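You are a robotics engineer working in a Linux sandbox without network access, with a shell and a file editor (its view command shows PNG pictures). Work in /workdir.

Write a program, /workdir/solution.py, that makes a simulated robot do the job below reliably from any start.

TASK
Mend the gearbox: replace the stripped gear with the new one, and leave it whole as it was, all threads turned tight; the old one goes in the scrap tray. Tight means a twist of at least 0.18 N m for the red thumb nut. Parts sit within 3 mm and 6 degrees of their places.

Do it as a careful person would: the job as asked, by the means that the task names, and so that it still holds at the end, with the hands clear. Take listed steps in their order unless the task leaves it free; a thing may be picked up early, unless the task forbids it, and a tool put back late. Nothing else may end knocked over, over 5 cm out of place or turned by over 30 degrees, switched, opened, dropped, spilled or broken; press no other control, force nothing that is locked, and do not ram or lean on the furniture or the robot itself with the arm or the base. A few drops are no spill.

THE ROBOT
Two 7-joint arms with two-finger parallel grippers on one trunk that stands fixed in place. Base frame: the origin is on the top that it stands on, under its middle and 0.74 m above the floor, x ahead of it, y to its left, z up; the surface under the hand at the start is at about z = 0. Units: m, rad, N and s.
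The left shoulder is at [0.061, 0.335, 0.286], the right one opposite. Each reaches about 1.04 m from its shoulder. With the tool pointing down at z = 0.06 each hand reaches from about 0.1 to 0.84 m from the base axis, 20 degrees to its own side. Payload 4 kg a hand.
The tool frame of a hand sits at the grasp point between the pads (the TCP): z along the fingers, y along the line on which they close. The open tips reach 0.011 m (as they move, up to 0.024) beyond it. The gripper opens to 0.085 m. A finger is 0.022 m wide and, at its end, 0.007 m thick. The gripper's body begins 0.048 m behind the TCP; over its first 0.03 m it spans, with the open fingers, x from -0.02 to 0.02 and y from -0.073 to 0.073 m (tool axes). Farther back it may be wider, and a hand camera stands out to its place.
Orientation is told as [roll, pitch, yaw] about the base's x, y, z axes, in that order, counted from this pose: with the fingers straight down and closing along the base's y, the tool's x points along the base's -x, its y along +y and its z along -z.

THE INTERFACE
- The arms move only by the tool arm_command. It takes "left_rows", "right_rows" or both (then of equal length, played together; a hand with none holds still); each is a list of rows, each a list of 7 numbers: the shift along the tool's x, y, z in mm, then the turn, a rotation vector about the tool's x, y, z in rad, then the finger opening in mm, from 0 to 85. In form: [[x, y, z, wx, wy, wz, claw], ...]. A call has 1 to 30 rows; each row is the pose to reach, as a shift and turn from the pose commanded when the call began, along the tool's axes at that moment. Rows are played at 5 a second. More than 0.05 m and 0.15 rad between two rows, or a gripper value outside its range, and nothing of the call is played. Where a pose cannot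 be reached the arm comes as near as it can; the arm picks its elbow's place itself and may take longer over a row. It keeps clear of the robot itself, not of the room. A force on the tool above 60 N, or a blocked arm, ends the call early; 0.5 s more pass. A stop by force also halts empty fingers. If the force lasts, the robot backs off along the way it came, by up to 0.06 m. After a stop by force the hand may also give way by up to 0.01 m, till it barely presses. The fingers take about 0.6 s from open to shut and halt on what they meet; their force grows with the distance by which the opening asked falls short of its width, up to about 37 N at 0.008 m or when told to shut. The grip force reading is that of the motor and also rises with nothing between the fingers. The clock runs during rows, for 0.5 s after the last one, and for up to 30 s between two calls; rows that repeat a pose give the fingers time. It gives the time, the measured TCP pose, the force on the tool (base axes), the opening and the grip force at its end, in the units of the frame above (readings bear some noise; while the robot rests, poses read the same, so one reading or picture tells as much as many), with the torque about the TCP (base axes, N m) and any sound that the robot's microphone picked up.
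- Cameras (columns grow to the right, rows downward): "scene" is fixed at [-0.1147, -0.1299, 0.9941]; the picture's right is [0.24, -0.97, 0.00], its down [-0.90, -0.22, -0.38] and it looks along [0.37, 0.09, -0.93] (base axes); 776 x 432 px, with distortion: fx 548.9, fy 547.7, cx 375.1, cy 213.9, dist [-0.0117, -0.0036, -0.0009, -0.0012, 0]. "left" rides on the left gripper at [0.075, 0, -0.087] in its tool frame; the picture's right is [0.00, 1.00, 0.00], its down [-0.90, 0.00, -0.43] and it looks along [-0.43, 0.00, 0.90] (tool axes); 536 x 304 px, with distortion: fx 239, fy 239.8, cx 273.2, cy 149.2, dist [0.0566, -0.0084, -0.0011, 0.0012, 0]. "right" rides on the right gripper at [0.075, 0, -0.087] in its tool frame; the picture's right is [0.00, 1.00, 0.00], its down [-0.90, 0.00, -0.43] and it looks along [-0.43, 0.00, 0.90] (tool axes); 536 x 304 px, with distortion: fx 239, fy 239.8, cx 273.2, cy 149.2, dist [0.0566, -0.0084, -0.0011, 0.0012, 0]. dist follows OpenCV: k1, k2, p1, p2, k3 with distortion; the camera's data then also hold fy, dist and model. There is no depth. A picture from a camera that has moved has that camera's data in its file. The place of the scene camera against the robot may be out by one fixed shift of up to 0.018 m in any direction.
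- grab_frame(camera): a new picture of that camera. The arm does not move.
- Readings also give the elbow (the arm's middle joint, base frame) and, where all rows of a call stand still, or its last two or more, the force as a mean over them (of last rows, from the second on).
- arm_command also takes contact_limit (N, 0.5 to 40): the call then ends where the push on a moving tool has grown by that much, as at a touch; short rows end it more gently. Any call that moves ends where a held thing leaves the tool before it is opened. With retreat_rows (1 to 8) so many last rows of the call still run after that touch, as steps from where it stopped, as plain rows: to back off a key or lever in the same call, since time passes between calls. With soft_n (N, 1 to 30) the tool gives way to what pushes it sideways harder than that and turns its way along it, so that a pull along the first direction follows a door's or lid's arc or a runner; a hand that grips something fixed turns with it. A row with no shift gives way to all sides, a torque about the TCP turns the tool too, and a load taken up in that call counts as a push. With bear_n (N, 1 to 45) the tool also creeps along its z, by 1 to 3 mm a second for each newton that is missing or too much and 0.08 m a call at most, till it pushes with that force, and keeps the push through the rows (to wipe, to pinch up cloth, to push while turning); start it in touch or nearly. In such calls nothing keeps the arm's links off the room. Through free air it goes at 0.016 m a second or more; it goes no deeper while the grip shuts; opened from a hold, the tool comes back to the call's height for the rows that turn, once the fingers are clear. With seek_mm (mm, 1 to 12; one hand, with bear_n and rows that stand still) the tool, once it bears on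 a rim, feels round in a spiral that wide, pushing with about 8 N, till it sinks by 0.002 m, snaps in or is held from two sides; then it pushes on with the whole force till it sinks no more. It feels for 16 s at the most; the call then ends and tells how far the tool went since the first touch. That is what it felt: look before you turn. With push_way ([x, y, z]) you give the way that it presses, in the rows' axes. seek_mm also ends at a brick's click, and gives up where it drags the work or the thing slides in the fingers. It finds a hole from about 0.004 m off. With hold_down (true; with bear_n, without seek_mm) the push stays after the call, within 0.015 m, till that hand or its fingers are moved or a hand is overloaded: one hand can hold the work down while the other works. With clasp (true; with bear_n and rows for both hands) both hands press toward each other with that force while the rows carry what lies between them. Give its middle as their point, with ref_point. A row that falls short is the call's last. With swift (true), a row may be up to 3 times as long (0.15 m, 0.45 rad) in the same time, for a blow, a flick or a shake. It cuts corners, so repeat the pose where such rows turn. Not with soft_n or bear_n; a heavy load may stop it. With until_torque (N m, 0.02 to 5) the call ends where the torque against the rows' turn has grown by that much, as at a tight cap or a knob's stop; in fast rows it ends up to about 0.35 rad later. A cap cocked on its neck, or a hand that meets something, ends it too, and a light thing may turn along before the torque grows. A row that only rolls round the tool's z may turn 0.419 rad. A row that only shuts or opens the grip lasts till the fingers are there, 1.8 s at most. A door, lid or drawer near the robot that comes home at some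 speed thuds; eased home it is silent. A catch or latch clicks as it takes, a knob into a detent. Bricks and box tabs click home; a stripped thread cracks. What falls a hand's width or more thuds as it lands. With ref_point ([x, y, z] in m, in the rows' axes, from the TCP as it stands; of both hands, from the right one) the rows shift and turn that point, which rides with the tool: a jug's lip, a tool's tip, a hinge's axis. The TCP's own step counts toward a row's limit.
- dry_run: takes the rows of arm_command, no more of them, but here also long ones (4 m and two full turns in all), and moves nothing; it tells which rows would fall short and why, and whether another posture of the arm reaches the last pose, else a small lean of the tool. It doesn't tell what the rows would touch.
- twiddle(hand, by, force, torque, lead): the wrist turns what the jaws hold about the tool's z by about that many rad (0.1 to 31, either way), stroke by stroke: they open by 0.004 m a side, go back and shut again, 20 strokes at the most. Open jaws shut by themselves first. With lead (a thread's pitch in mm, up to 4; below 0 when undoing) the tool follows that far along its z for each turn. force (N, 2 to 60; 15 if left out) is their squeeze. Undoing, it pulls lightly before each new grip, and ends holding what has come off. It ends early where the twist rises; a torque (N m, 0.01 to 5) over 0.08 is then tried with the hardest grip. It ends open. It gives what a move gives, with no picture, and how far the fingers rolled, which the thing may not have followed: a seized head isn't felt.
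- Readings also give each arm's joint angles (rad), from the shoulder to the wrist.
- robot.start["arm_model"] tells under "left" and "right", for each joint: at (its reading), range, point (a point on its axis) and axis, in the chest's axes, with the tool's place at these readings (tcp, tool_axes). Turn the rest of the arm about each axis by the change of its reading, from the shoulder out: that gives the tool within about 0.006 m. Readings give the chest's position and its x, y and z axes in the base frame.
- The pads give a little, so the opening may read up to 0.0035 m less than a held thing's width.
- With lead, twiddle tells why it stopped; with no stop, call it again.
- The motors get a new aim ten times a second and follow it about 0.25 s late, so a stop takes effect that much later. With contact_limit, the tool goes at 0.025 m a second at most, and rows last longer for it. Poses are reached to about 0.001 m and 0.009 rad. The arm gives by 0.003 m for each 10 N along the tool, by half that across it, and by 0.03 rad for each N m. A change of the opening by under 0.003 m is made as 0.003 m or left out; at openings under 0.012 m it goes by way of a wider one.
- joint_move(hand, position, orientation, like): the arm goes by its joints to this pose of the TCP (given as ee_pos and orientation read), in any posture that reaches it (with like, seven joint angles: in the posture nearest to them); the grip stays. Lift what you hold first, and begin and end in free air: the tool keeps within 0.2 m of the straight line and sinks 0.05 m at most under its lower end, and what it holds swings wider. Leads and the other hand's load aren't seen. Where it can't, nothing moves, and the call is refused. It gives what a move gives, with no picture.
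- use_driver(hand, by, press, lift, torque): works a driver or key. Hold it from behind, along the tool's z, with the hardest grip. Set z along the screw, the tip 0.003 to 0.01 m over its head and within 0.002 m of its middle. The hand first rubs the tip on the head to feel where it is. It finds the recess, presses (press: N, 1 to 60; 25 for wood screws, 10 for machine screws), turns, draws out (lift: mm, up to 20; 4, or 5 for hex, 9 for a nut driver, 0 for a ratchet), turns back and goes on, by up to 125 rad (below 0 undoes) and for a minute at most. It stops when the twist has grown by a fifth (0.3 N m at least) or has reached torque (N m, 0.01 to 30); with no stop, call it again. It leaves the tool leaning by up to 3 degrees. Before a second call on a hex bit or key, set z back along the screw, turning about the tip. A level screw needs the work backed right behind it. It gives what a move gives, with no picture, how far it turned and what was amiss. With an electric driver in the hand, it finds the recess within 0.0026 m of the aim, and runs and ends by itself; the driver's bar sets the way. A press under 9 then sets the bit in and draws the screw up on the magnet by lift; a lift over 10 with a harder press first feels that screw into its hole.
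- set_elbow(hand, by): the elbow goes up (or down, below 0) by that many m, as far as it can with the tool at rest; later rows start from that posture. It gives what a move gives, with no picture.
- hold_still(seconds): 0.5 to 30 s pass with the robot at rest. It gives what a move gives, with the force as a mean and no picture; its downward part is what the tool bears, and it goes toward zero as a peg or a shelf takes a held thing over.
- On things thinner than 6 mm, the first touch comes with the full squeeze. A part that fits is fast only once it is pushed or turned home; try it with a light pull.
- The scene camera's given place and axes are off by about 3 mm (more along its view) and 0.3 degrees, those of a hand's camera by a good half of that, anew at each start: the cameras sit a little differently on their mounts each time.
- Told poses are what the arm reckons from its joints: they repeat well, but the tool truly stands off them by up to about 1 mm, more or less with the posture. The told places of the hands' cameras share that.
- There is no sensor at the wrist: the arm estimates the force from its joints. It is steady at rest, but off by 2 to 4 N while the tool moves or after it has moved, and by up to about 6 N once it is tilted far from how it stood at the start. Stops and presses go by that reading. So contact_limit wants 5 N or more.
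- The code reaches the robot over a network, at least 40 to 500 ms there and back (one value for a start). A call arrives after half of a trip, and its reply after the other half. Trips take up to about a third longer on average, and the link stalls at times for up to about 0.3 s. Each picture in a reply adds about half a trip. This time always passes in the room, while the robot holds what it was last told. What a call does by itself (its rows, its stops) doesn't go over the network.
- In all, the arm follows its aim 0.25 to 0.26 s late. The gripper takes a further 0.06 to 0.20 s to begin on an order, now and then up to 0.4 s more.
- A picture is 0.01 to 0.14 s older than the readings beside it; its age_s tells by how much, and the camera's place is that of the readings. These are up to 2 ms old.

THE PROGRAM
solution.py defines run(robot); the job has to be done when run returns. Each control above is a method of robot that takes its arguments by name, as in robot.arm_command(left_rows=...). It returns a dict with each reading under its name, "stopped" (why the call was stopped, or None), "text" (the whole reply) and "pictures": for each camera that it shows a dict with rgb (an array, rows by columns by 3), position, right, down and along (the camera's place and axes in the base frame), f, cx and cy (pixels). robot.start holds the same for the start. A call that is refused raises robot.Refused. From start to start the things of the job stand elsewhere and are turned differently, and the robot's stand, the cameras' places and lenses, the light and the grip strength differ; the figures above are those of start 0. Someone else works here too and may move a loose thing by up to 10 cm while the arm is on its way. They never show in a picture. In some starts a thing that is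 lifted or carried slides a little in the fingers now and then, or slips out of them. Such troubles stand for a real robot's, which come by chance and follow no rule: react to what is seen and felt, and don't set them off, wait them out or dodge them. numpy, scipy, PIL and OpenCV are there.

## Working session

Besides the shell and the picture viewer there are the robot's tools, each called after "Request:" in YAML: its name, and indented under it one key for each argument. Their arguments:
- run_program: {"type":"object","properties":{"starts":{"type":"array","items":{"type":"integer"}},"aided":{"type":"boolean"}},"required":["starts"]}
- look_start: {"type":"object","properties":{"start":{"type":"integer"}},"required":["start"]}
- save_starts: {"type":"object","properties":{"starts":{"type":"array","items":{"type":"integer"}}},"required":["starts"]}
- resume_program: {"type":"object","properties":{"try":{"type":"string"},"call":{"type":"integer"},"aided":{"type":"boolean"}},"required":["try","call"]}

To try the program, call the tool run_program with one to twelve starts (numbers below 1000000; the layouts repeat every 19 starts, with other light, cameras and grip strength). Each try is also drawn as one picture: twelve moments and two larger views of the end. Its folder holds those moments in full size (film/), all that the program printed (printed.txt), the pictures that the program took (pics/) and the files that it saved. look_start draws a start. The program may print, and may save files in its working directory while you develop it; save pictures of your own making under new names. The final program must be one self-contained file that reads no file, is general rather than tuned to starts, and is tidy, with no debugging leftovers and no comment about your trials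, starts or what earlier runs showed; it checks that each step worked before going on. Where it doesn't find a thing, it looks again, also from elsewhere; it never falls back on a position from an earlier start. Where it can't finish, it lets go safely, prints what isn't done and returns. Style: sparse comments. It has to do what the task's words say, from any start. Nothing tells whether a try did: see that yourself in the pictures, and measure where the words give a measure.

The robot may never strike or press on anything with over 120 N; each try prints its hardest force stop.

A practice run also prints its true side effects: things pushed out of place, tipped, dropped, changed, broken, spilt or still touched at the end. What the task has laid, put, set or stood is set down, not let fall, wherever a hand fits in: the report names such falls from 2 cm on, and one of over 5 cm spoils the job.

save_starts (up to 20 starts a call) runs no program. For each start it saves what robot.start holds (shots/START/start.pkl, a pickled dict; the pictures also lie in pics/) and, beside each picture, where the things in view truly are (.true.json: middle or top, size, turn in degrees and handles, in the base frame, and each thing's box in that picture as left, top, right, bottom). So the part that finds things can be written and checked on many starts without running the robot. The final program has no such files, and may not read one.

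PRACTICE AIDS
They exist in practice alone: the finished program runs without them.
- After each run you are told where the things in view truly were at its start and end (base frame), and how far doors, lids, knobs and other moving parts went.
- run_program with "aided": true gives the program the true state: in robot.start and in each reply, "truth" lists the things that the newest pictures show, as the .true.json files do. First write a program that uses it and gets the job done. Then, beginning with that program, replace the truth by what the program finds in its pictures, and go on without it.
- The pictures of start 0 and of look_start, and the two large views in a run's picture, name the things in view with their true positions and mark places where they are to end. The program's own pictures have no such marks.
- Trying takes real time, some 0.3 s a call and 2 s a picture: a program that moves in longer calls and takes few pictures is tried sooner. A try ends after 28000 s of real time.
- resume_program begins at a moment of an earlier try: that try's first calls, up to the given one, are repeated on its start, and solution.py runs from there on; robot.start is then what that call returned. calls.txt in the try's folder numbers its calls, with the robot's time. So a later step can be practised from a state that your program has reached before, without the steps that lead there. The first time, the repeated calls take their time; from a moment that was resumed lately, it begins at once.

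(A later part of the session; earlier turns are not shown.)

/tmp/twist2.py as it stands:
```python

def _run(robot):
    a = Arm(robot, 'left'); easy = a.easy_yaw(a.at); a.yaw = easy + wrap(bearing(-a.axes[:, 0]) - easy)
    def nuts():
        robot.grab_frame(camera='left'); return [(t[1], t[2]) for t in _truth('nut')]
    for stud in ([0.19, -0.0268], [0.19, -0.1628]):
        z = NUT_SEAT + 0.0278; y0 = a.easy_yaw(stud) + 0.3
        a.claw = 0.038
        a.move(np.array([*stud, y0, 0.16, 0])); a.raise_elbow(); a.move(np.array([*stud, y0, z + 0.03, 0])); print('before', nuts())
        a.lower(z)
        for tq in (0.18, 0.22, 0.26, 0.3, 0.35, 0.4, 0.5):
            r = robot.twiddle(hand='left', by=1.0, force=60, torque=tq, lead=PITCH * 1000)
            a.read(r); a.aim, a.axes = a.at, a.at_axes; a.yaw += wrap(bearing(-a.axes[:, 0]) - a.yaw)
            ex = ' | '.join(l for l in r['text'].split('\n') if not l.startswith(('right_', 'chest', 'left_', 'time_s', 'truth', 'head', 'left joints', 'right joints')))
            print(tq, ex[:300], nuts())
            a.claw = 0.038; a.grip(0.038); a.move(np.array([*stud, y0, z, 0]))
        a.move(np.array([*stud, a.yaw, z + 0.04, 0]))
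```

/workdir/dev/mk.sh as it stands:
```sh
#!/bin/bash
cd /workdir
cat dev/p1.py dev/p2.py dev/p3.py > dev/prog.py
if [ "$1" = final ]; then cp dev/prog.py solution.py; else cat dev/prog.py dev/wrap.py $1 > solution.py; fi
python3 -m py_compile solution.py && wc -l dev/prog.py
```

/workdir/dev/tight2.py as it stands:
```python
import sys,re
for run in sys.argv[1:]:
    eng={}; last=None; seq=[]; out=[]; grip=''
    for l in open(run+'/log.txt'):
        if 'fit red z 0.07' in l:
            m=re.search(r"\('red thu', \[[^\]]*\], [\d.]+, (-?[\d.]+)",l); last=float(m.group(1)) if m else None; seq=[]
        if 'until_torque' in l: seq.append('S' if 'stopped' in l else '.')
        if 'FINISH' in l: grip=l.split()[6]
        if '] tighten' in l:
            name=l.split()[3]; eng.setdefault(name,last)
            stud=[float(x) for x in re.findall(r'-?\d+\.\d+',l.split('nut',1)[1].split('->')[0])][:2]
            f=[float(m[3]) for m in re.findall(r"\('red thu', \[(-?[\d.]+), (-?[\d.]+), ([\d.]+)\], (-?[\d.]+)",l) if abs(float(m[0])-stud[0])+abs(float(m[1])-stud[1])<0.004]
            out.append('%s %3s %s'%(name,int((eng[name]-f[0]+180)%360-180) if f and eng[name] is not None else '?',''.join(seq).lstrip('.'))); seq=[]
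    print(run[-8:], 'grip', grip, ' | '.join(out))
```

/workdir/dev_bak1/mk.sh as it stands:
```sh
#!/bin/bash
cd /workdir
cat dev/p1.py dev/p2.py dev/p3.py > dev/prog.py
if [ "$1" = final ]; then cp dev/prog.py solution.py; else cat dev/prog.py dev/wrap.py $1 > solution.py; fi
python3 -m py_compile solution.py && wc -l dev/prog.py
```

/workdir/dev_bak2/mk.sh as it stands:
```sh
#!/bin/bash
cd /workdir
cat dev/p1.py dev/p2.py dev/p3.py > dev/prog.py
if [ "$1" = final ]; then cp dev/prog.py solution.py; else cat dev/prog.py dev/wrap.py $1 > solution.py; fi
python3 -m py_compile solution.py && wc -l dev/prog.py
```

Request:
run_program:
  starts: [17,18,16,10,11,7]
  aided: true

```text
start 17: the program ran to its end; ended at 1193 s after 522 calls; force stops 0; side effects: none; picture: runs/055_start17/film.png
truly, at the start (base frame, m): steel pinion middle [0.19, -0.057, 0.024], turned -77.0 degrees; drive gear middle [0.19, -0.122, 0.024], turned -84.0 degrees; new gear middle [0.11, -0.024, 0.01], turned 153.0 degrees; gearbox cover middle [0.19, -0.095, 0.028], turned -90.0 degrees; red thumb nut middle [0.19, -0.027, 0.05], turned -90.0 degrees; red thumb nut middle [0.19, -0.163, 0.05], turned -90.0 degrees; stripped gear middle [0.19, -0.084, 0.024], turned -90.0 degrees; scrap tray top [0.172, -0.277, 0.004], turned -84.0 degrees; leaflet middle [0.445, -0.079, 0.133], turned -108.0 degrees; leaflet middle [0.524, -0.705, 0.133], turned -90.0 degrees; red card box left lid wing middle [0.292, -0.608, 0.002], turned to 0.0 degrees (shut 90.0, open 0.0); red card box lid flap middle [0.362, -0.705, 0.002], turned to 0.0 degrees (shut 90.0, open 0.0); red card box left back ear middle [0.212, -0.598, 0.002], turned to 0.0 degrees (shut 90.0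, open 0.0); red card box lid middle [0.29, -0.705, 0.002], turned to -0.0 degrees (shut 90.0, open 0.0); scrap tray middle [0.172, -0.277, 0.011], turned -84.0 degrees; red card box back wall middle [0.213, -0.705, 0.002], turned to -0.0 degrees (shut 90.0, open 0.0)
truly, at the end (base frame, m): steel pinion middle [0.19, -0.057, 0.024], turned -76.0 degrees; drive gear middle [0.19, -0.122, 0.024], turned -82.0 degrees; new gear middle [0.19, -0.085, 0.024], turned 86.0 degrees; gearbox cover middle [0.19, -0.095, 0.027], turned -90.0 degrees; red thumb nut middle [0.19, -0.027, 0.05], turned -75.0 degrees; red thumb nut middle [0.19, -0.163, 0.05], turned -79.0 degrees; stripped gear middle [0.174, -0.279, 0.014], turned -27.0 degrees; scrap tray top [0.172, -0.277, 0.004], turned -84.0 degrees; leaflet middle [0.445, -0.079, 0.133], turned -108.0 degrees; red card box back wall middle [0.213, -0.705, 0.002], turned to -0.0 degrees (shut 90.0, open 0.0); red card box lid middle [0.29, -0.705, 0.002], turned to -0.0 degrees (shut 90.0, open 0.0); red card box middle [0.131, -0.705, 0.002], turned -90.0 degrees; red card box left back ear middle [0.212, -0.598, 0.002], turned to 0.0 degrees (shut 90.0, open 0.0); red card box right back ear middle [0.212, -0.812, 0.002], turned to 0.0 degrees (shut 90.0, open 0.0); red card box left lid wing middle [0.292, -0.608, 0.002], turned to 0.0 degrees (shut 90.0, open 0.0); red card box right lid wing middle [0.292, -0.802, 0.002], turned to 0.0 degrees (shut 90.0, open 0.0)
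truly, parts that move: red card box left lid wing turns from 90 (shut) to 0 (open) degrees: 0 at the start, 0 to 0 on the way, 0 at the end; red card box lid flap turns from 90 (shut) to 0 (open) degrees: 0 at the start, 0 to 0 on the way, 0 at the end; red card box left back ear turns from 90 (shut) to 0 (open) degrees: 0 at the start, 0 to 0 on the way, 0 at the end; red card box lid turns from 90 (shut) to 0 (open) degrees: -0 at the start, -0 to -0 on the way, -0 at the end; red card box back wall turns from 90 (shut) to 0 (open) degrees: -0 at the start, -0 to -0 on the way, -0 at the end; red card box right lid wing turns from 90 (shut) to 0 (open) degrees: 0 at the start, 0 to 0 on the way, 0 at the end; red card box left side turns from 90 (shut) to 0 (open) degrees: 0 at the start, 0 to 0 on the way, 0 at the end; red card box left front ear turns from 90 (shut) to 0 (open) degrees: -0 at the start, -0 to -0 on the way, -0 at the end
The gearbox is mended.
elbow y max 0.342 cpu 19

start 18: the program ran to its end; ended at 1093 s after 528 calls; force stops 0; side effects: none; picture: runs/055_start18/film.png
truly, at the start (base frame, m): steel pinion middle [0.19, -0.007, 0.024], turned -77.0 degrees; drive gear middle [0.19, -0.072, 0.024], turned -84.0 degrees; new gear middle [0.131, 0.112, 0.01], turned 9.0 degrees; gearbox cover middle [0.19, -0.045, 0.028], turned -90.0 degrees; red thumb nut middle [0.19, 0.023, 0.05], turned -90.0 degrees; red thumb nut middle [0.19, -0.113, 0.05], turned -90.0 degrees; stripped gear middle [0.19, -0.034, 0.024], turned -90.0 degrees; scrap tray top [0.07, -0.139, 0.004], turned -61.0 degrees; leaflet middle [0.438, -0.115, 0.133], turned -80.0 degrees
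truly, at the end (base frame, m): steel pinion middle [0.19, -0.007, 0.024], turned -78.0 degrees; drive gear middle [0.19, -0.072, 0.024], turned -84.0 degrees; new gear middle [0.19, -0.034, 0.024], turned -6.0 degrees; gearbox cover middle [0.19, -0.045, 0.027], turned -90.0 degrees; red thumb nut middle [0.19, 0.023, 0.05], turned -77.0 degrees; red thumb nut middle [0.19, -0.113, 0.05], turned -78.0 degrees; stripped gear middle [0.07, -0.14, 0.014], turned -89.0 degrees; scrap tray top [0.07, -0.139, 0.004], turned -61.0 degrees; leaflet middle [0.438, -0.115, 0.133], turned -80.0 degrees; red card box back wall middle [0.213, -0.655, 0.002], turned to -0.0 degrees (shut 90.0, open 0.0); red card box right back ear middle [0.212, -0.762, 0.002], turned to 0.0 degrees (shut 90.0, open 0.0); red card box lid middle [0.29, -0.655, 0.002], turned to -0.0 degrees (shut 90.0, open 0.0); red card box right lid wing middle [0.292, -0.752, 0.002], turned to 0.0 degrees (shut 90.0, open 0.0); red card box middle [0.131, -0.655, 0.002], turned -90.0 degrees; red card box right side middle [0.131, -0.762, 0.002], turned to 0.0 degrees (shut 90.0, open 0.0); red card box lid flap middle [0.362, -0.655, 0.002], turned to 0.0 degrees (shut 90.0, open 0.0)
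truly, parts that move: red card box back wall turns from 90 (shut) to 0 (open) degrees: -0 at the start, -0 to -0 on the way, -0 at the end; red card box right back ear turns from 90 (shut) to 0 (open) degrees: 0 at the start, 0 to 0 on the way, 0 at the end; red card box lid turns from 90 (shut) to 0 (open) degrees: -0 at the start, -0 to -0 on the way, -0 at the end; red card box right lid wing turns from 90 (shut) to 0 (open) degrees: 0 at the start, 0 to 0 on the way, 0 at the end; red card box right side turns from 90 (shut) to 0 (open) degrees: 0 at the start, 0 to 0 on the way, 0 at the end; red card box lid flap turns from 90 (shut) to 0 (open) degrees: 0 at the start, 0 to 0 on the way, 0 at the end; red card box left back ear turns from 90 (shut) to 0 (open) degrees: 0 at the start, 0 to 0 on the way, 0 at the end; red card box left side turns from 90 (shut) to 0 (open) degrees: 0 at the start, 0 to 0 on the way, 0 at the end
The gearbox is mended.
elbow y max 0.349 cpu 20

start 16: the program ran to its end; ended at 1035 s after 534 calls; force stops 0; side effects: none; picture: runs/055_start16/film.png
truly, at the start (base frame, m): steel pinion middle [0.19, -0.057, 0.024], turned -77.0 degrees; drive gear middle [0.19, -0.122, 0.024], turned -84.0 degrees; new gear middle [0.158, 0.066, 0.01], turned -160.0 degrees; gearbox cover middle [0.19, -0.095, 0.028], turned -90.0 degrees; red thumb nut middle [0.19, -0.027, 0.05], turned -90.0 degrees; red thumb nut middle [0.19, -0.163, 0.05], turned -90.0 degrees; stripped gear middle [0.19, -0.084, 0.024], turned -90.0 degrees; scrap tray top [0.196, -0.304, 0.004], turned -100.0 degrees; leaflet middle [0.433, -0.069, 0.133], turned -108.0 degrees; leaflet middle [0.524, -0.705, 0.133], turned -90.0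 degrees; red card box left lid wing middle [0.292, -0.608, 0.002], turned to 0.0 degrees (shut 90.0, open 0.0); red card box lid flap middle [0.362, -0.705, 0.002], turned to 0.0 degrees (shut 90.0, open 0.0); red card box lid middle [0.29, -0.705, 0.002], turned to -0.0 degrees (shut 90.0, open 0.0); red card box back wall middle [0.213, -0.705, 0.002], turned to -0.0 degrees (shut 90.0, open 0.0); red card box left side middle [0.131, -0.598, 0.002], turned to 0.0 degrees (shut 90.0, open 0.0); scrap tray middle [0.196, -0.304, 0.011], turned -100.0 degrees
truly, at the end (base frame, m): steel pinion middle [0.19, -0.057, 0.024], turned -89.0 degrees; drive gear middle [0.19, -0.122, 0.024], turned -91.0 degrees; new gear middle [0.19, -0.084, 0.024], turned -177.0 degrees; gearbox cover middle [0.19, -0.096, 0.027], turned -90.0 degrees; red thumb nut middle [0.19, -0.027, 0.05], turned -65.0 degrees; red thumb nut middle [0.19, -0.163, 0.05], turned -80.0 degrees; stripped gear middle [0.199, -0.305, 0.014], turned -78.0 degrees; scrap tray top [0.196, -0.304, 0.004], turned -100.0 degrees; leaflet middle [0.433, -0.069, 0.133], turned -108.0 degrees; red card box back wall middle [0.213, -0.705, 0.002], turned to -0.0 degrees (shut 90.0, open 0.0); red card box lid middle [0.29, -0.705, 0.002], turned to -0.0 degrees (shut 90.0, open 0.0); red card box middle [0.131, -0.705, 0.002], turned -90.0 degrees; red card box left back ear middle [0.212, -0.598, 0.002], turned to 0.0 degrees (shut 90.0, open 0.0); red card box right back ear middle [0.212, -0.812, 0.002], turned to 0.0 degrees (shut 90.0, open 0.0); red card box left lid wing middle [0.292, -0.608, 0.002], turned to 0.0 degrees (shut 90.0, open 0.0); red card box right lid wing middle [0.292, -0.802, 0.002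], turned to 0.0 degrees (shut 90.0, open 0.0)
truly, parts that move: red card box left lid wing turns from 90 (shut) to 0 (open) degrees: 0 at the start, 0 to 0 on the way, 0 at the end; red card box lid flap turns from 90 (shut) to 0 (open) degrees: 0 at the start, 0 to 0 on the way, 0 at the end; red card box lid turns from 90 (shut) to 0 (open) degrees: -0 at the start, -0 to -0 on the way, -0 at the end; red card box back wall turns from 90 (shut) to 0 (open) degrees: -0 at the start, -0 to -0 on the way, -0 at the end; red card box left side turns from 90 (shut) to 0 (open) degrees: 0 at the start, 0 to 0 on the way, 0 at the end; red card box right back ear turns from 90 (shut) to 0 (open) degrees: 0 at the start, 0 to 0 on the way, 0 at the end; red card box right lid wing turns from 90 (shut) to 0 (open) degrees: 0 at the start, 0 to 0 on the way, 0 at the end; red card box left front ear turns from 90 (shut) to 0 (open) degrees: -0 at the start, -0 to -0 on the way, -0 at the end
the cover is not where it was; trying again
The gearbox is mended.
elbow y max 0.347 cpu 33

start 10: the program ran to its end; ended at 1029 s after 546 calls; force stops 0; side effects: none; picture: runs/055_start10/film.png
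truly, at the start (base frame, m): steel pinion middle [0.19, -0.057, 0.024], turned -77.0 degrees; drive gear middle [0.19, -0.122, 0.024], turned -84.0 degrees; new gear middle [0.165, 0.142, 0.01], turned 144.0 degrees; gearbox cover middle [0.19, -0.095, 0.028], turned -90.0 degrees; red thumb nut middle [0.19, -0.027, 0.05], turned -90.0 degrees; red thumb nut middle [0.19, -0.163, 0.05], turned -90.0 degrees; stripped gear middle [0.19, -0.084, 0.024], turned -90.0 degrees; leaflet middle [0.386, -0.194, 0.133], turned -98.0 degrees; scrap tray middle [0.178, -0.291, 0.011], turned -96.0 degrees; gear pack middle [0.207, -0.49, 0.01], turned 7.0 degrees; red card box left lid wing middle [0.292, -0.608, 0.002], turned to 0.0 degrees (shut 90.0, open 0.0); leaflet middle [0.524, -0.705, 0.133], turned -90.0 degrees; motor pack middle [0.112, -0.49, 0.012], turned -6.0 degrees
truly, at the end (base frame, m): steel pinion middle [0.19, -0.057, 0.024], turned -90.0 degrees; drive gear middle [0.19, -0.122, 0.024], turned -89.0 degrees; new gear middle [0.19, -0.084, 0.024], turned 117.0 degrees; gearbox cover middle [0.191, -0.096, 0.027], turned -90.0 degrees; red thumb nut middle [0.19, -0.027, 0.05], turned -74.0 degrees; red thumb nut middle [0.19, -0.163, 0.05], turned -81.0 degrees; stripped gear middle [0.18, -0.292, 0.014], turned -26.0 degrees; scrap tray top [0.178, -0.291, 0.004], turned -96.0 degrees; leaflet middle [0.386, -0.194, 0.133], turned -98.0 degrees; red card box back wall middle [0.213, -0.705, 0.002], turned to -0.0 degrees (shut 90.0, open 0.0); red card box lid middle [0.29, -0.705, 0.002], turned to -0.0 degrees (shut 90.0, open 0.0); red card box middle [0.131, -0.705, 0.002], turned -90.0 degrees; red card box left back ear middle [0.212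, -0.598, 0.002], turned to 0.0 degrees (shut 90.0, open 0.0); red card box right back ear middle [0.212, -0.812, 0.002], turned to 0.0 degrees (shut 90.0, open 0.0); red card box left lid wing middle [0.292, -0.608, 0.002], turned to 0.0 degrees (shut 90.0, open 0.0); red card box right lid wing middle [0.292, -0.802, 0.002], turned to 0.0 degrees (shut 90.0, open 0.0)
truly, parts that move: red card box left lid wing turns from 90 (shut) to 0 (open) degrees: 0 at the start, 0 to 0 on the way, 0 at the end; red card box lid turns from 90 (shut) to 0 (open) degrees: -0 at the start, -0 to -0 on the way, -0 at the end; red card box lid flap turns from 90 (shut) to 0 (open) degrees: 0 at the start, 0 to 0 on the way, 0 at the end; red card box back wall turns from 90 (shut) to 0 (open) degrees: -0 at the start, -0 to -0 on the way, -0 at the end; red card box left back ear turns from 90 (shut) to 0 (open) degrees: 0 at the start, 0 to 0 on the way, 0 at the end; red card box right back ear turns from 90 (shut) to 0 (open) degrees: 0 at the start, 0 to 0 on the way, 0 at the end; red card box right lid wing turns from 90 (shut) to 0 (open) degrees: 0 at the start, 0 to 0 on the way, 0 at the end
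The gearbox is mended.
elbow y max 0.342 cpu 20

start 11: the program ran to its end; ended at 983 s after 509 calls; force stops 0; side effects: none; picture: runs/055_start11/film.png
truly, at the start (base frame, m): steel pinion middle [0.14, -0.007, 0.024], turned -77.0 degrees; drive gear middle [0.14, -0.072, 0.024], turned -84.0 degrees; new gear middle [0.261, 0.122, 0.01], turned 145.0 degrees; gearbox cover middle [0.14, -0.045, 0.028], turned -90.0 degrees; red thumb nut middle [0.14, 0.023, 0.05], turned -90.0 degrees; red thumb nut middle [0.14, -0.113, 0.05], turned -90.0 degrees; stripped gear middle [0.14, -0.034, 0.024], turned -90.0 degrees; scrap tray top [-0.001, -0.197, 0.004], turned -79.0 degrees; leaflet middle [0.303, -0.158, 0.133], turned -91.0 degrees; leaflet middle [0.474, -0.655, 0.133], turned -90.0 degrees; gear pack middle [0.157, -0.44, 0.01], turned 7.0 degrees; red card box left lid wing middle [0.242, -0.558, 0.002], turned to 0.0 degrees (shut 90.0, open 0.0); red card box lid flap middle [0.312, -0.655, 0.002], turned to 0.0 degrees (shut 90.0, open 0.0); red card box left back ear middle [0.162, -0.548, 0.002], turned to 0.0 degrees (shut 90.0, open 0.0)
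truly, at the end (base frame, m): steel pinion middle [0.14, -0.007, 0.024], turned -77.0 degrees; drive gear middle [0.14, -0.072, 0.024], turned -84.0 degrees; new gear middle [0.14, -0.034, 0.024], turned 11.0 degrees; gearbox cover middle [0.14, -0.046, 0.027], turned -90.0 degrees; red thumb nut middle [0.14, 0.023, 0.05], turned -85.0 degrees; red thumb nut middle [0.14, -0.113, 0.05], turned -85.0 degrees; stripped gear middle [0.004, -0.199, 0.014], turned -156.0 degrees; scrap tray top [-0.001, -0.197, 0.004], turned -79.0 degrees; leaflet middle [0.303, -0.158, 0.133], turned -91.0 degrees; red card box lid middle [0.24, -0.655, 0.002], turned to -0.0 degrees (shut 90.0, open 0.0); red card box right lid wing middle [0.242, -0.752, 0.002], turned to 0.0 degrees (shut 90.0, open 0.0); leaflet middle [0.474, -0.655, 0.133], turned -90.0 degrees; red card box back wall middle [0.163, -0.655, 0.002], turned to -0.0 degrees (shut 90.0, open 0.0); red card box right back ear middle [0.162, -0.762, 0.002], turned to 0.0 degrees (shut 90.0, open 0.0); red card box lid flap middle [0.312, -0.655, 0.002], turned to 0.0 degrees (shut 90.0, open 0.0); red card box left lid wing middle [0.242, -0.558, 0.002], turned to 0.0 degrees (shut 90.0, open 0.0)
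truly, parts that move: red card box left lid wing turns from 90 (shut) to 0 (open) degrees: 0 at the start, 0 to 0 on the way, 0 at the end; red card box lid flap turns from 90 (shut) to 0 (open) degrees: 0 at the start, 0 to 0 on the way, 0 at the end; red card box left back ear turns from 90 (shut) to 0 (open) degrees: 0 at the start, 0 to 0 on the way, 0 at the end; red card box lid turns from 90 (shut) to 0 (open) degrees: -0 at the start, -0 to -0 on the way, -0 at the end; red card box right lid wing turns from 90 (shut) to 0 (open) degrees: 0 at the start, 0 to 0 on the way, 0 at the end; red card box back wall turns from 90 (shut) to 0 (open) degrees: -0 at the start, -0 to -0 on the way, -0 at the end; red card box right back ear turns from 90 (shut) to 0 (open) degrees: 0 at the start, 0 to 0 on the way, 0 at the end; red card box left side turns from 90 (shut) to 0 (open) degrees: 0 at the start, 0 to 0 on the way, 0 at the end
The gearbox is mended.
elbow y max 0.3409 cpu 17

start 7: the program ran to its end; ended at 1084 s after 536 calls; force stops 0; side effects: none; picture: runs/055_start7/film.png
truly, at the start (base frame, m): steel pinion middle [0.14, -0.007, 0.024], turned -77.0 degrees; drive gear middle [0.14, -0.072, 0.024], turned -84.0 degrees; new gear middle [0.107, 0.109, 0.01], turned 15.0 degrees; gearbox cover middle [0.14, -0.045, 0.028], turned -90.0 degrees; red thumb nut middle [0.14, 0.023, 0.05], turned -90.0 degrees; red thumb nut middle [0.14, -0.113, 0.05], turned -90.0 degrees; stripped gear middle [0.14, -0.034, 0.024], turned -90.0 degrees; scrap tray top [0.029, -0.182, 0.004], turned -103.0 degrees; leaflet middle [0.32, 0.057, 0.133], turned -80.0 degrees
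truly, at the end (base frame, m): steel pinion middle [0.14, -0.007, 0.024], turned -74.0 degrees; drive gear middle [0.14, -0.072, 0.024], turned -83.0 degrees; new gear middle [0.14, -0.035, 0.024], turned 37.0 degrees; gearbox cover middle [0.139, -0.046, 0.027], turned -90.0 degrees; red thumb nut middle [0.14, 0.023, 0.05], turned -82.0 degrees; red thumb nut middle [0.14, -0.113, 0.05], turned -88.0 degrees; stripped gear middle [0.03, -0.185, 0.014], turned -157.0 degrees; scrap tray top [0.029, -0.182, 0.004], turned -103.0 degrees; leaflet middle [0.32, 0.057, 0.133], turned -80.0 degrees; red card box lid middle [0.24, -0.655, 0.002], turned to -0.0 degrees (shut 90.0, open 0.0); red card box right lid wing middle [0.242, -0.752, 0.002], turned to 0.0 degrees (shut 90.0, open 0.0); leaflet middle [0.474, -0.655, 0.133], turned -90.0 degrees; red card box back wall middle [0.163, -0.655, 0.002], turned to -0.0 degrees (shut 90.0, open 0.0); red card box right back ear middle [0.162, -0.762, 0.002], turned to 0.0 degrees (shut 90.0, open 0.0); red card box lid flap middle [0.312, -0.655, 0.002], turned to 0.0 degrees (shut 90.0, open 0.0); red card box left lid wing middle [0.242, -0.558, 0.002], turned to 0.0 degrees (shut 90.0, open 0.0)
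truly, parts that move: red card box lid turns from 90 (shut) to 0 (open) degrees: -0 at the start, -0 to -0 on the way, -0 at the end; red card box lid flap turns from 90 (shut) to 0 (open) degrees: 0 at the start, 0 to 0 on the way, 0 at the end; red card box left lid wing turns from 90 (shut) to 0 (open) degrees: 0 at the start, 0 to 0 on the way, 0 at the end; red card box right lid wing turns from 90 (shut) to 0 (open) degrees: 0 at the start, 0 to 0 on the way, 0 at the end; red card box back wall turns from 90 (shut) to 0 (open) degrees: -0 at the start, -0 to -0 on the way, -0 at the end; red card box right back ear turns from 90 (shut) to 0 (open) degrees: 0 at the start, 0 to 0 on the way, 0 at the end
The gearbox is mended.
elbow y max 0.3419 cpu 20
```

```bash
cd /workdir; python3 dev/tight2.py runs/055_start*; grep -il crack runs/055_start*/log.txt; grep -h "MISHAP\|TROUBLE" runs/055_start*/log.txt
```

```text
_start10 grip 33.7 first  11 SSSS | second  25 SS.SSS | first  23 SSS | second  29 SSS
_start11 grip 44.7 first  20 SSS | second  32 SSS | first  33 SSS | second  38 SSS
_start16 grip 33.5 first  11 SSS | second  21 SSS | first  22 SSS | second  27 S.SSS
_start17 grip 30.7 first   9 SSS | second  21 SSSS | first  24 SSSSS | second  28 SSS.SSS
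_start18 grip 33.4 first  10 SSS | second  24 SSS | first  23 SSS | second  28 SSS
5_start7 grip 45.0 first  19 SSS | second  31 SSS | first  31 SSS | second  35 SSS
[221 411] MISHAP the cover is not where it was
```

```bash
cd /workdir && sed -i 's/for tq in (.*):/for tq in (0.18, 0.18, 0.22, 0.22, 0.26, 0.3):/; s/return \[(t\[1\], t\[2\]) for t in _truth(.nut.)\]/return [t[2] for t in _truth("nut")]/' /tmp/twist2.py && dev/mk.sh /tmp/twist2.py
```

```text
1557 dev/prog.py
```

Request:
resume_program:
  try: "055_start17"
  call: 522
  aided: true

```text
start 17: the program ran to its end; ended at 1409 s after 58 calls; force stops 0; side effects: none; picture: runs/056_start17/film.png
truly, at the start (base frame, m): steel pinion middle [0.19, -0.057, 0.024], turned -77.0 degrees; drive gear middle [0.19, -0.122, 0.024], turned -84.0 degrees; new gear middle [0.11, -0.024, 0.01], turned 153.0 degrees; gearbox cover middle [0.19, -0.095, 0.028], turned -90.0 degrees; red thumb nut middle [0.19, -0.027, 0.05], turned -90.0 degrees; red thumb nut middle [0.19, -0.163, 0.05], turned -90.0 degrees; stripped gear middle [0.19, -0.084, 0.024], turned -90.0 degrees; scrap tray top [0.172, -0.277, 0.004], turned -84.0 degrees; leaflet middle [0.445, -0.079, 0.133], turned -108.0 degrees; leaflet middle [0.524, -0.705, 0.133], turned -90.0 degrees; red card box left lid wing middle [0.292, -0.608, 0.002], turned to 0.0 degrees (shut 90.0, open 0.0); red card box lid flap middle [0.362, -0.705, 0.002], turned to 0.0 degrees (shut 90.0, open 0.0); red card box left back ear middle [0.212, -0.598, 0.002], turned to 0.0 degrees (shut 90.0, open 0.0); red card box lid middle [0.29, -0.705, 0.002], turned to -0.0 degrees (shut 90.0, open 0.0); scrap tray middle [0.172,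 -0.277, 0.011], turned -84.0 degrees; red card box back wall middle [0.213, -0.705, 0.002], turned to -0.0 degrees (shut 90.0, open 0.0)
truly, at the end (base frame, m): steel pinion middle [0.19, -0.057, 0.024], turned -76.0 degrees; drive gear middle [0.19, -0.122, 0.024], turned -82.0 degrees; new gear middle [0.19, -0.085, 0.024], turned 86.0 degrees; gearbox cover middle [0.19, -0.095, 0.027], turned -90.0 degrees; red thumb nut middle [0.19, -0.027, 0.05], turned -72.0 degrees; red thumb nut middle [0.19, -0.163, 0.05], turned -77.0 degrees; stripped gear middle [0.174, -0.279, 0.014], turned -27.0 degrees; scrap tray top [0.172, -0.277, 0.004], turned -84.0 degrees; scrap tray middle [0.172, -0.277, 0.011], turned -84.0 degrees; leaflet middle [0.445, -0.079, 0.133], turned -108.0 degrees; gear pack middle [0.207, -0.49, 0.01], turned 7.0 degrees; motor pack middle [0.112, -0.49, 0.012], turned -6.0 degrees; red card box back wall middle [0.213, -0.705, 0.002], turned to -0.0 degrees (shut 90.0, open 0.0); red card box lid middle [0.29, -0.705, 0.002], turned to -0.0 degrees (shut 90.0, open 0.0); red card box middle [0.131, -0.705, 0.002], turned -90.0 degrees; red card box left back ear middle [0.212, -0.598, 0.002], turned to 0.0 degrees (shut 90.0, open 0.0)
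truly, parts that move: red card box left lid wing turns from 90 (shut) to 0 (open) degrees: 0 at the start, 0 to 0 on the way, 0 at the end; red card box lid flap turns from 90 (shut) to 0 (open) degrees: 0 at the start, 0 to 0 on the way, 0 at the end; red card box left back ear turns from 90 (shut) to 0 (open) degrees: 0 at the start, 0 to 0 on the way, 0 at the end; red card box lid turns from 90 (shut) to 0 (open) degrees: -0 at the start, -0 to -0 on the way, -0 at the end; red card box back wall turns from 90 (shut) to 0 (open) degrees: -0 at the start, -0 to -0 on the way, -0 at the end; red card box right lid wing turns from 90 (shut) to 0 (open) degrees: 0 at the start, 0 to 0 on the way, 0 at the end; red card box left side turns from 90 (shut) to 0 (open) degrees: 0 at the start, 0 to 0 on the way, 0 at the end; red card box left front ear turns from 90 (shut) to 0 (open) degrees: -0 at the start, -0 to -0 on the way, -0 at the end
before [-75.0, -79.0]
0.18 fingers rolled: 0.035 | strokes: 2 | stopped: the twist at the wrist rose to the torque asked for [-73.0, -79.0]
0.18 fingers rolled: 0.035 | strokes: 2 | stopped: the twist at the wrist rose to the torque asked for [-72.0, -79.0]
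0.22 fingers rolled: 0.035 | strokes: 2 | stopped: the twist at the wrist rose to the torque asked for [-71.0, -79.0]
0.22 fingers rolled: 0.017 | strokes: 2 | stopped: the twist at the wrist rose to the torque asked for [-71.0, -79.0]
0.26 fingers rolled: 0.035 | strokes: 2 | stopped: the twist at the wrist rose to the torque asked for [-71.0, -79.0]
0.3 fingers rolled: 0.995 | strokes: 2 [-72.0, -79.0]
before [-72.0, -79.0]
0.18 fingers rolled: 0.017 | strokes: 2 | stopped: the twist at the wrist rose to the torque asked for [-72.0, -78.0]
0.18 fingers rolled: 0.035 | strokes: 2 | stopped: the twist at the wrist rose to the torque asked for [-72.0, -78.0]
0.22 fingers rolled: 0.017 | strokes: 2 | stopped: the twist at the wrist rose to the torque asked for [-72.0, -78.0]
0.22 fingers rolled: 0.017 | strokes: 2 | stopped: the twist at the wrist rose to the torque asked for [-72.0, -78.0]
0.26 fingers rolled: 0.035 | strokes: 2 | stopped: the twist at the wrist rose to the torque asked for [-72.0, -77.0]
0.3 fingers rolled: 0.035 | strokes: 2 | stopped: the twist at the wrist rose to the torque asked for [-72.0, -77.0]
elbow y max 0.1608 cpu 2
```

```bash
cd /workdir && dev/mk.sh final && md5sum solution.py && cp solution.py /tmp/final_solution.py && rm -rf dev_bak6 && mkdir dev_bak6 && cp dev/p?.py dev_bak6/
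```

```text
1557 dev/prog.py
c2b5da778ac8b8c3982697ca3344ea1a  solution.py
```

```bash
cd /workdir && md5sum solution.py /tmp/final_solution.py && cat dev/p1.py dev/p2.py dev/p3.py | md5sum && grep -n "truth\|open(\|pickle\|_log" solution.py; ls runs | tail -4
```

```text
c2b5da778ac8b8c3982697ca3344ea1a  solution.py
c2b5da778ac8b8c3982697ca3344ea1a  /tmp/final_solution.py
c2b5da778ac8b8c3982697ca3344ea1a  -
055_start17
055_start18
055_start7
056_start17
```

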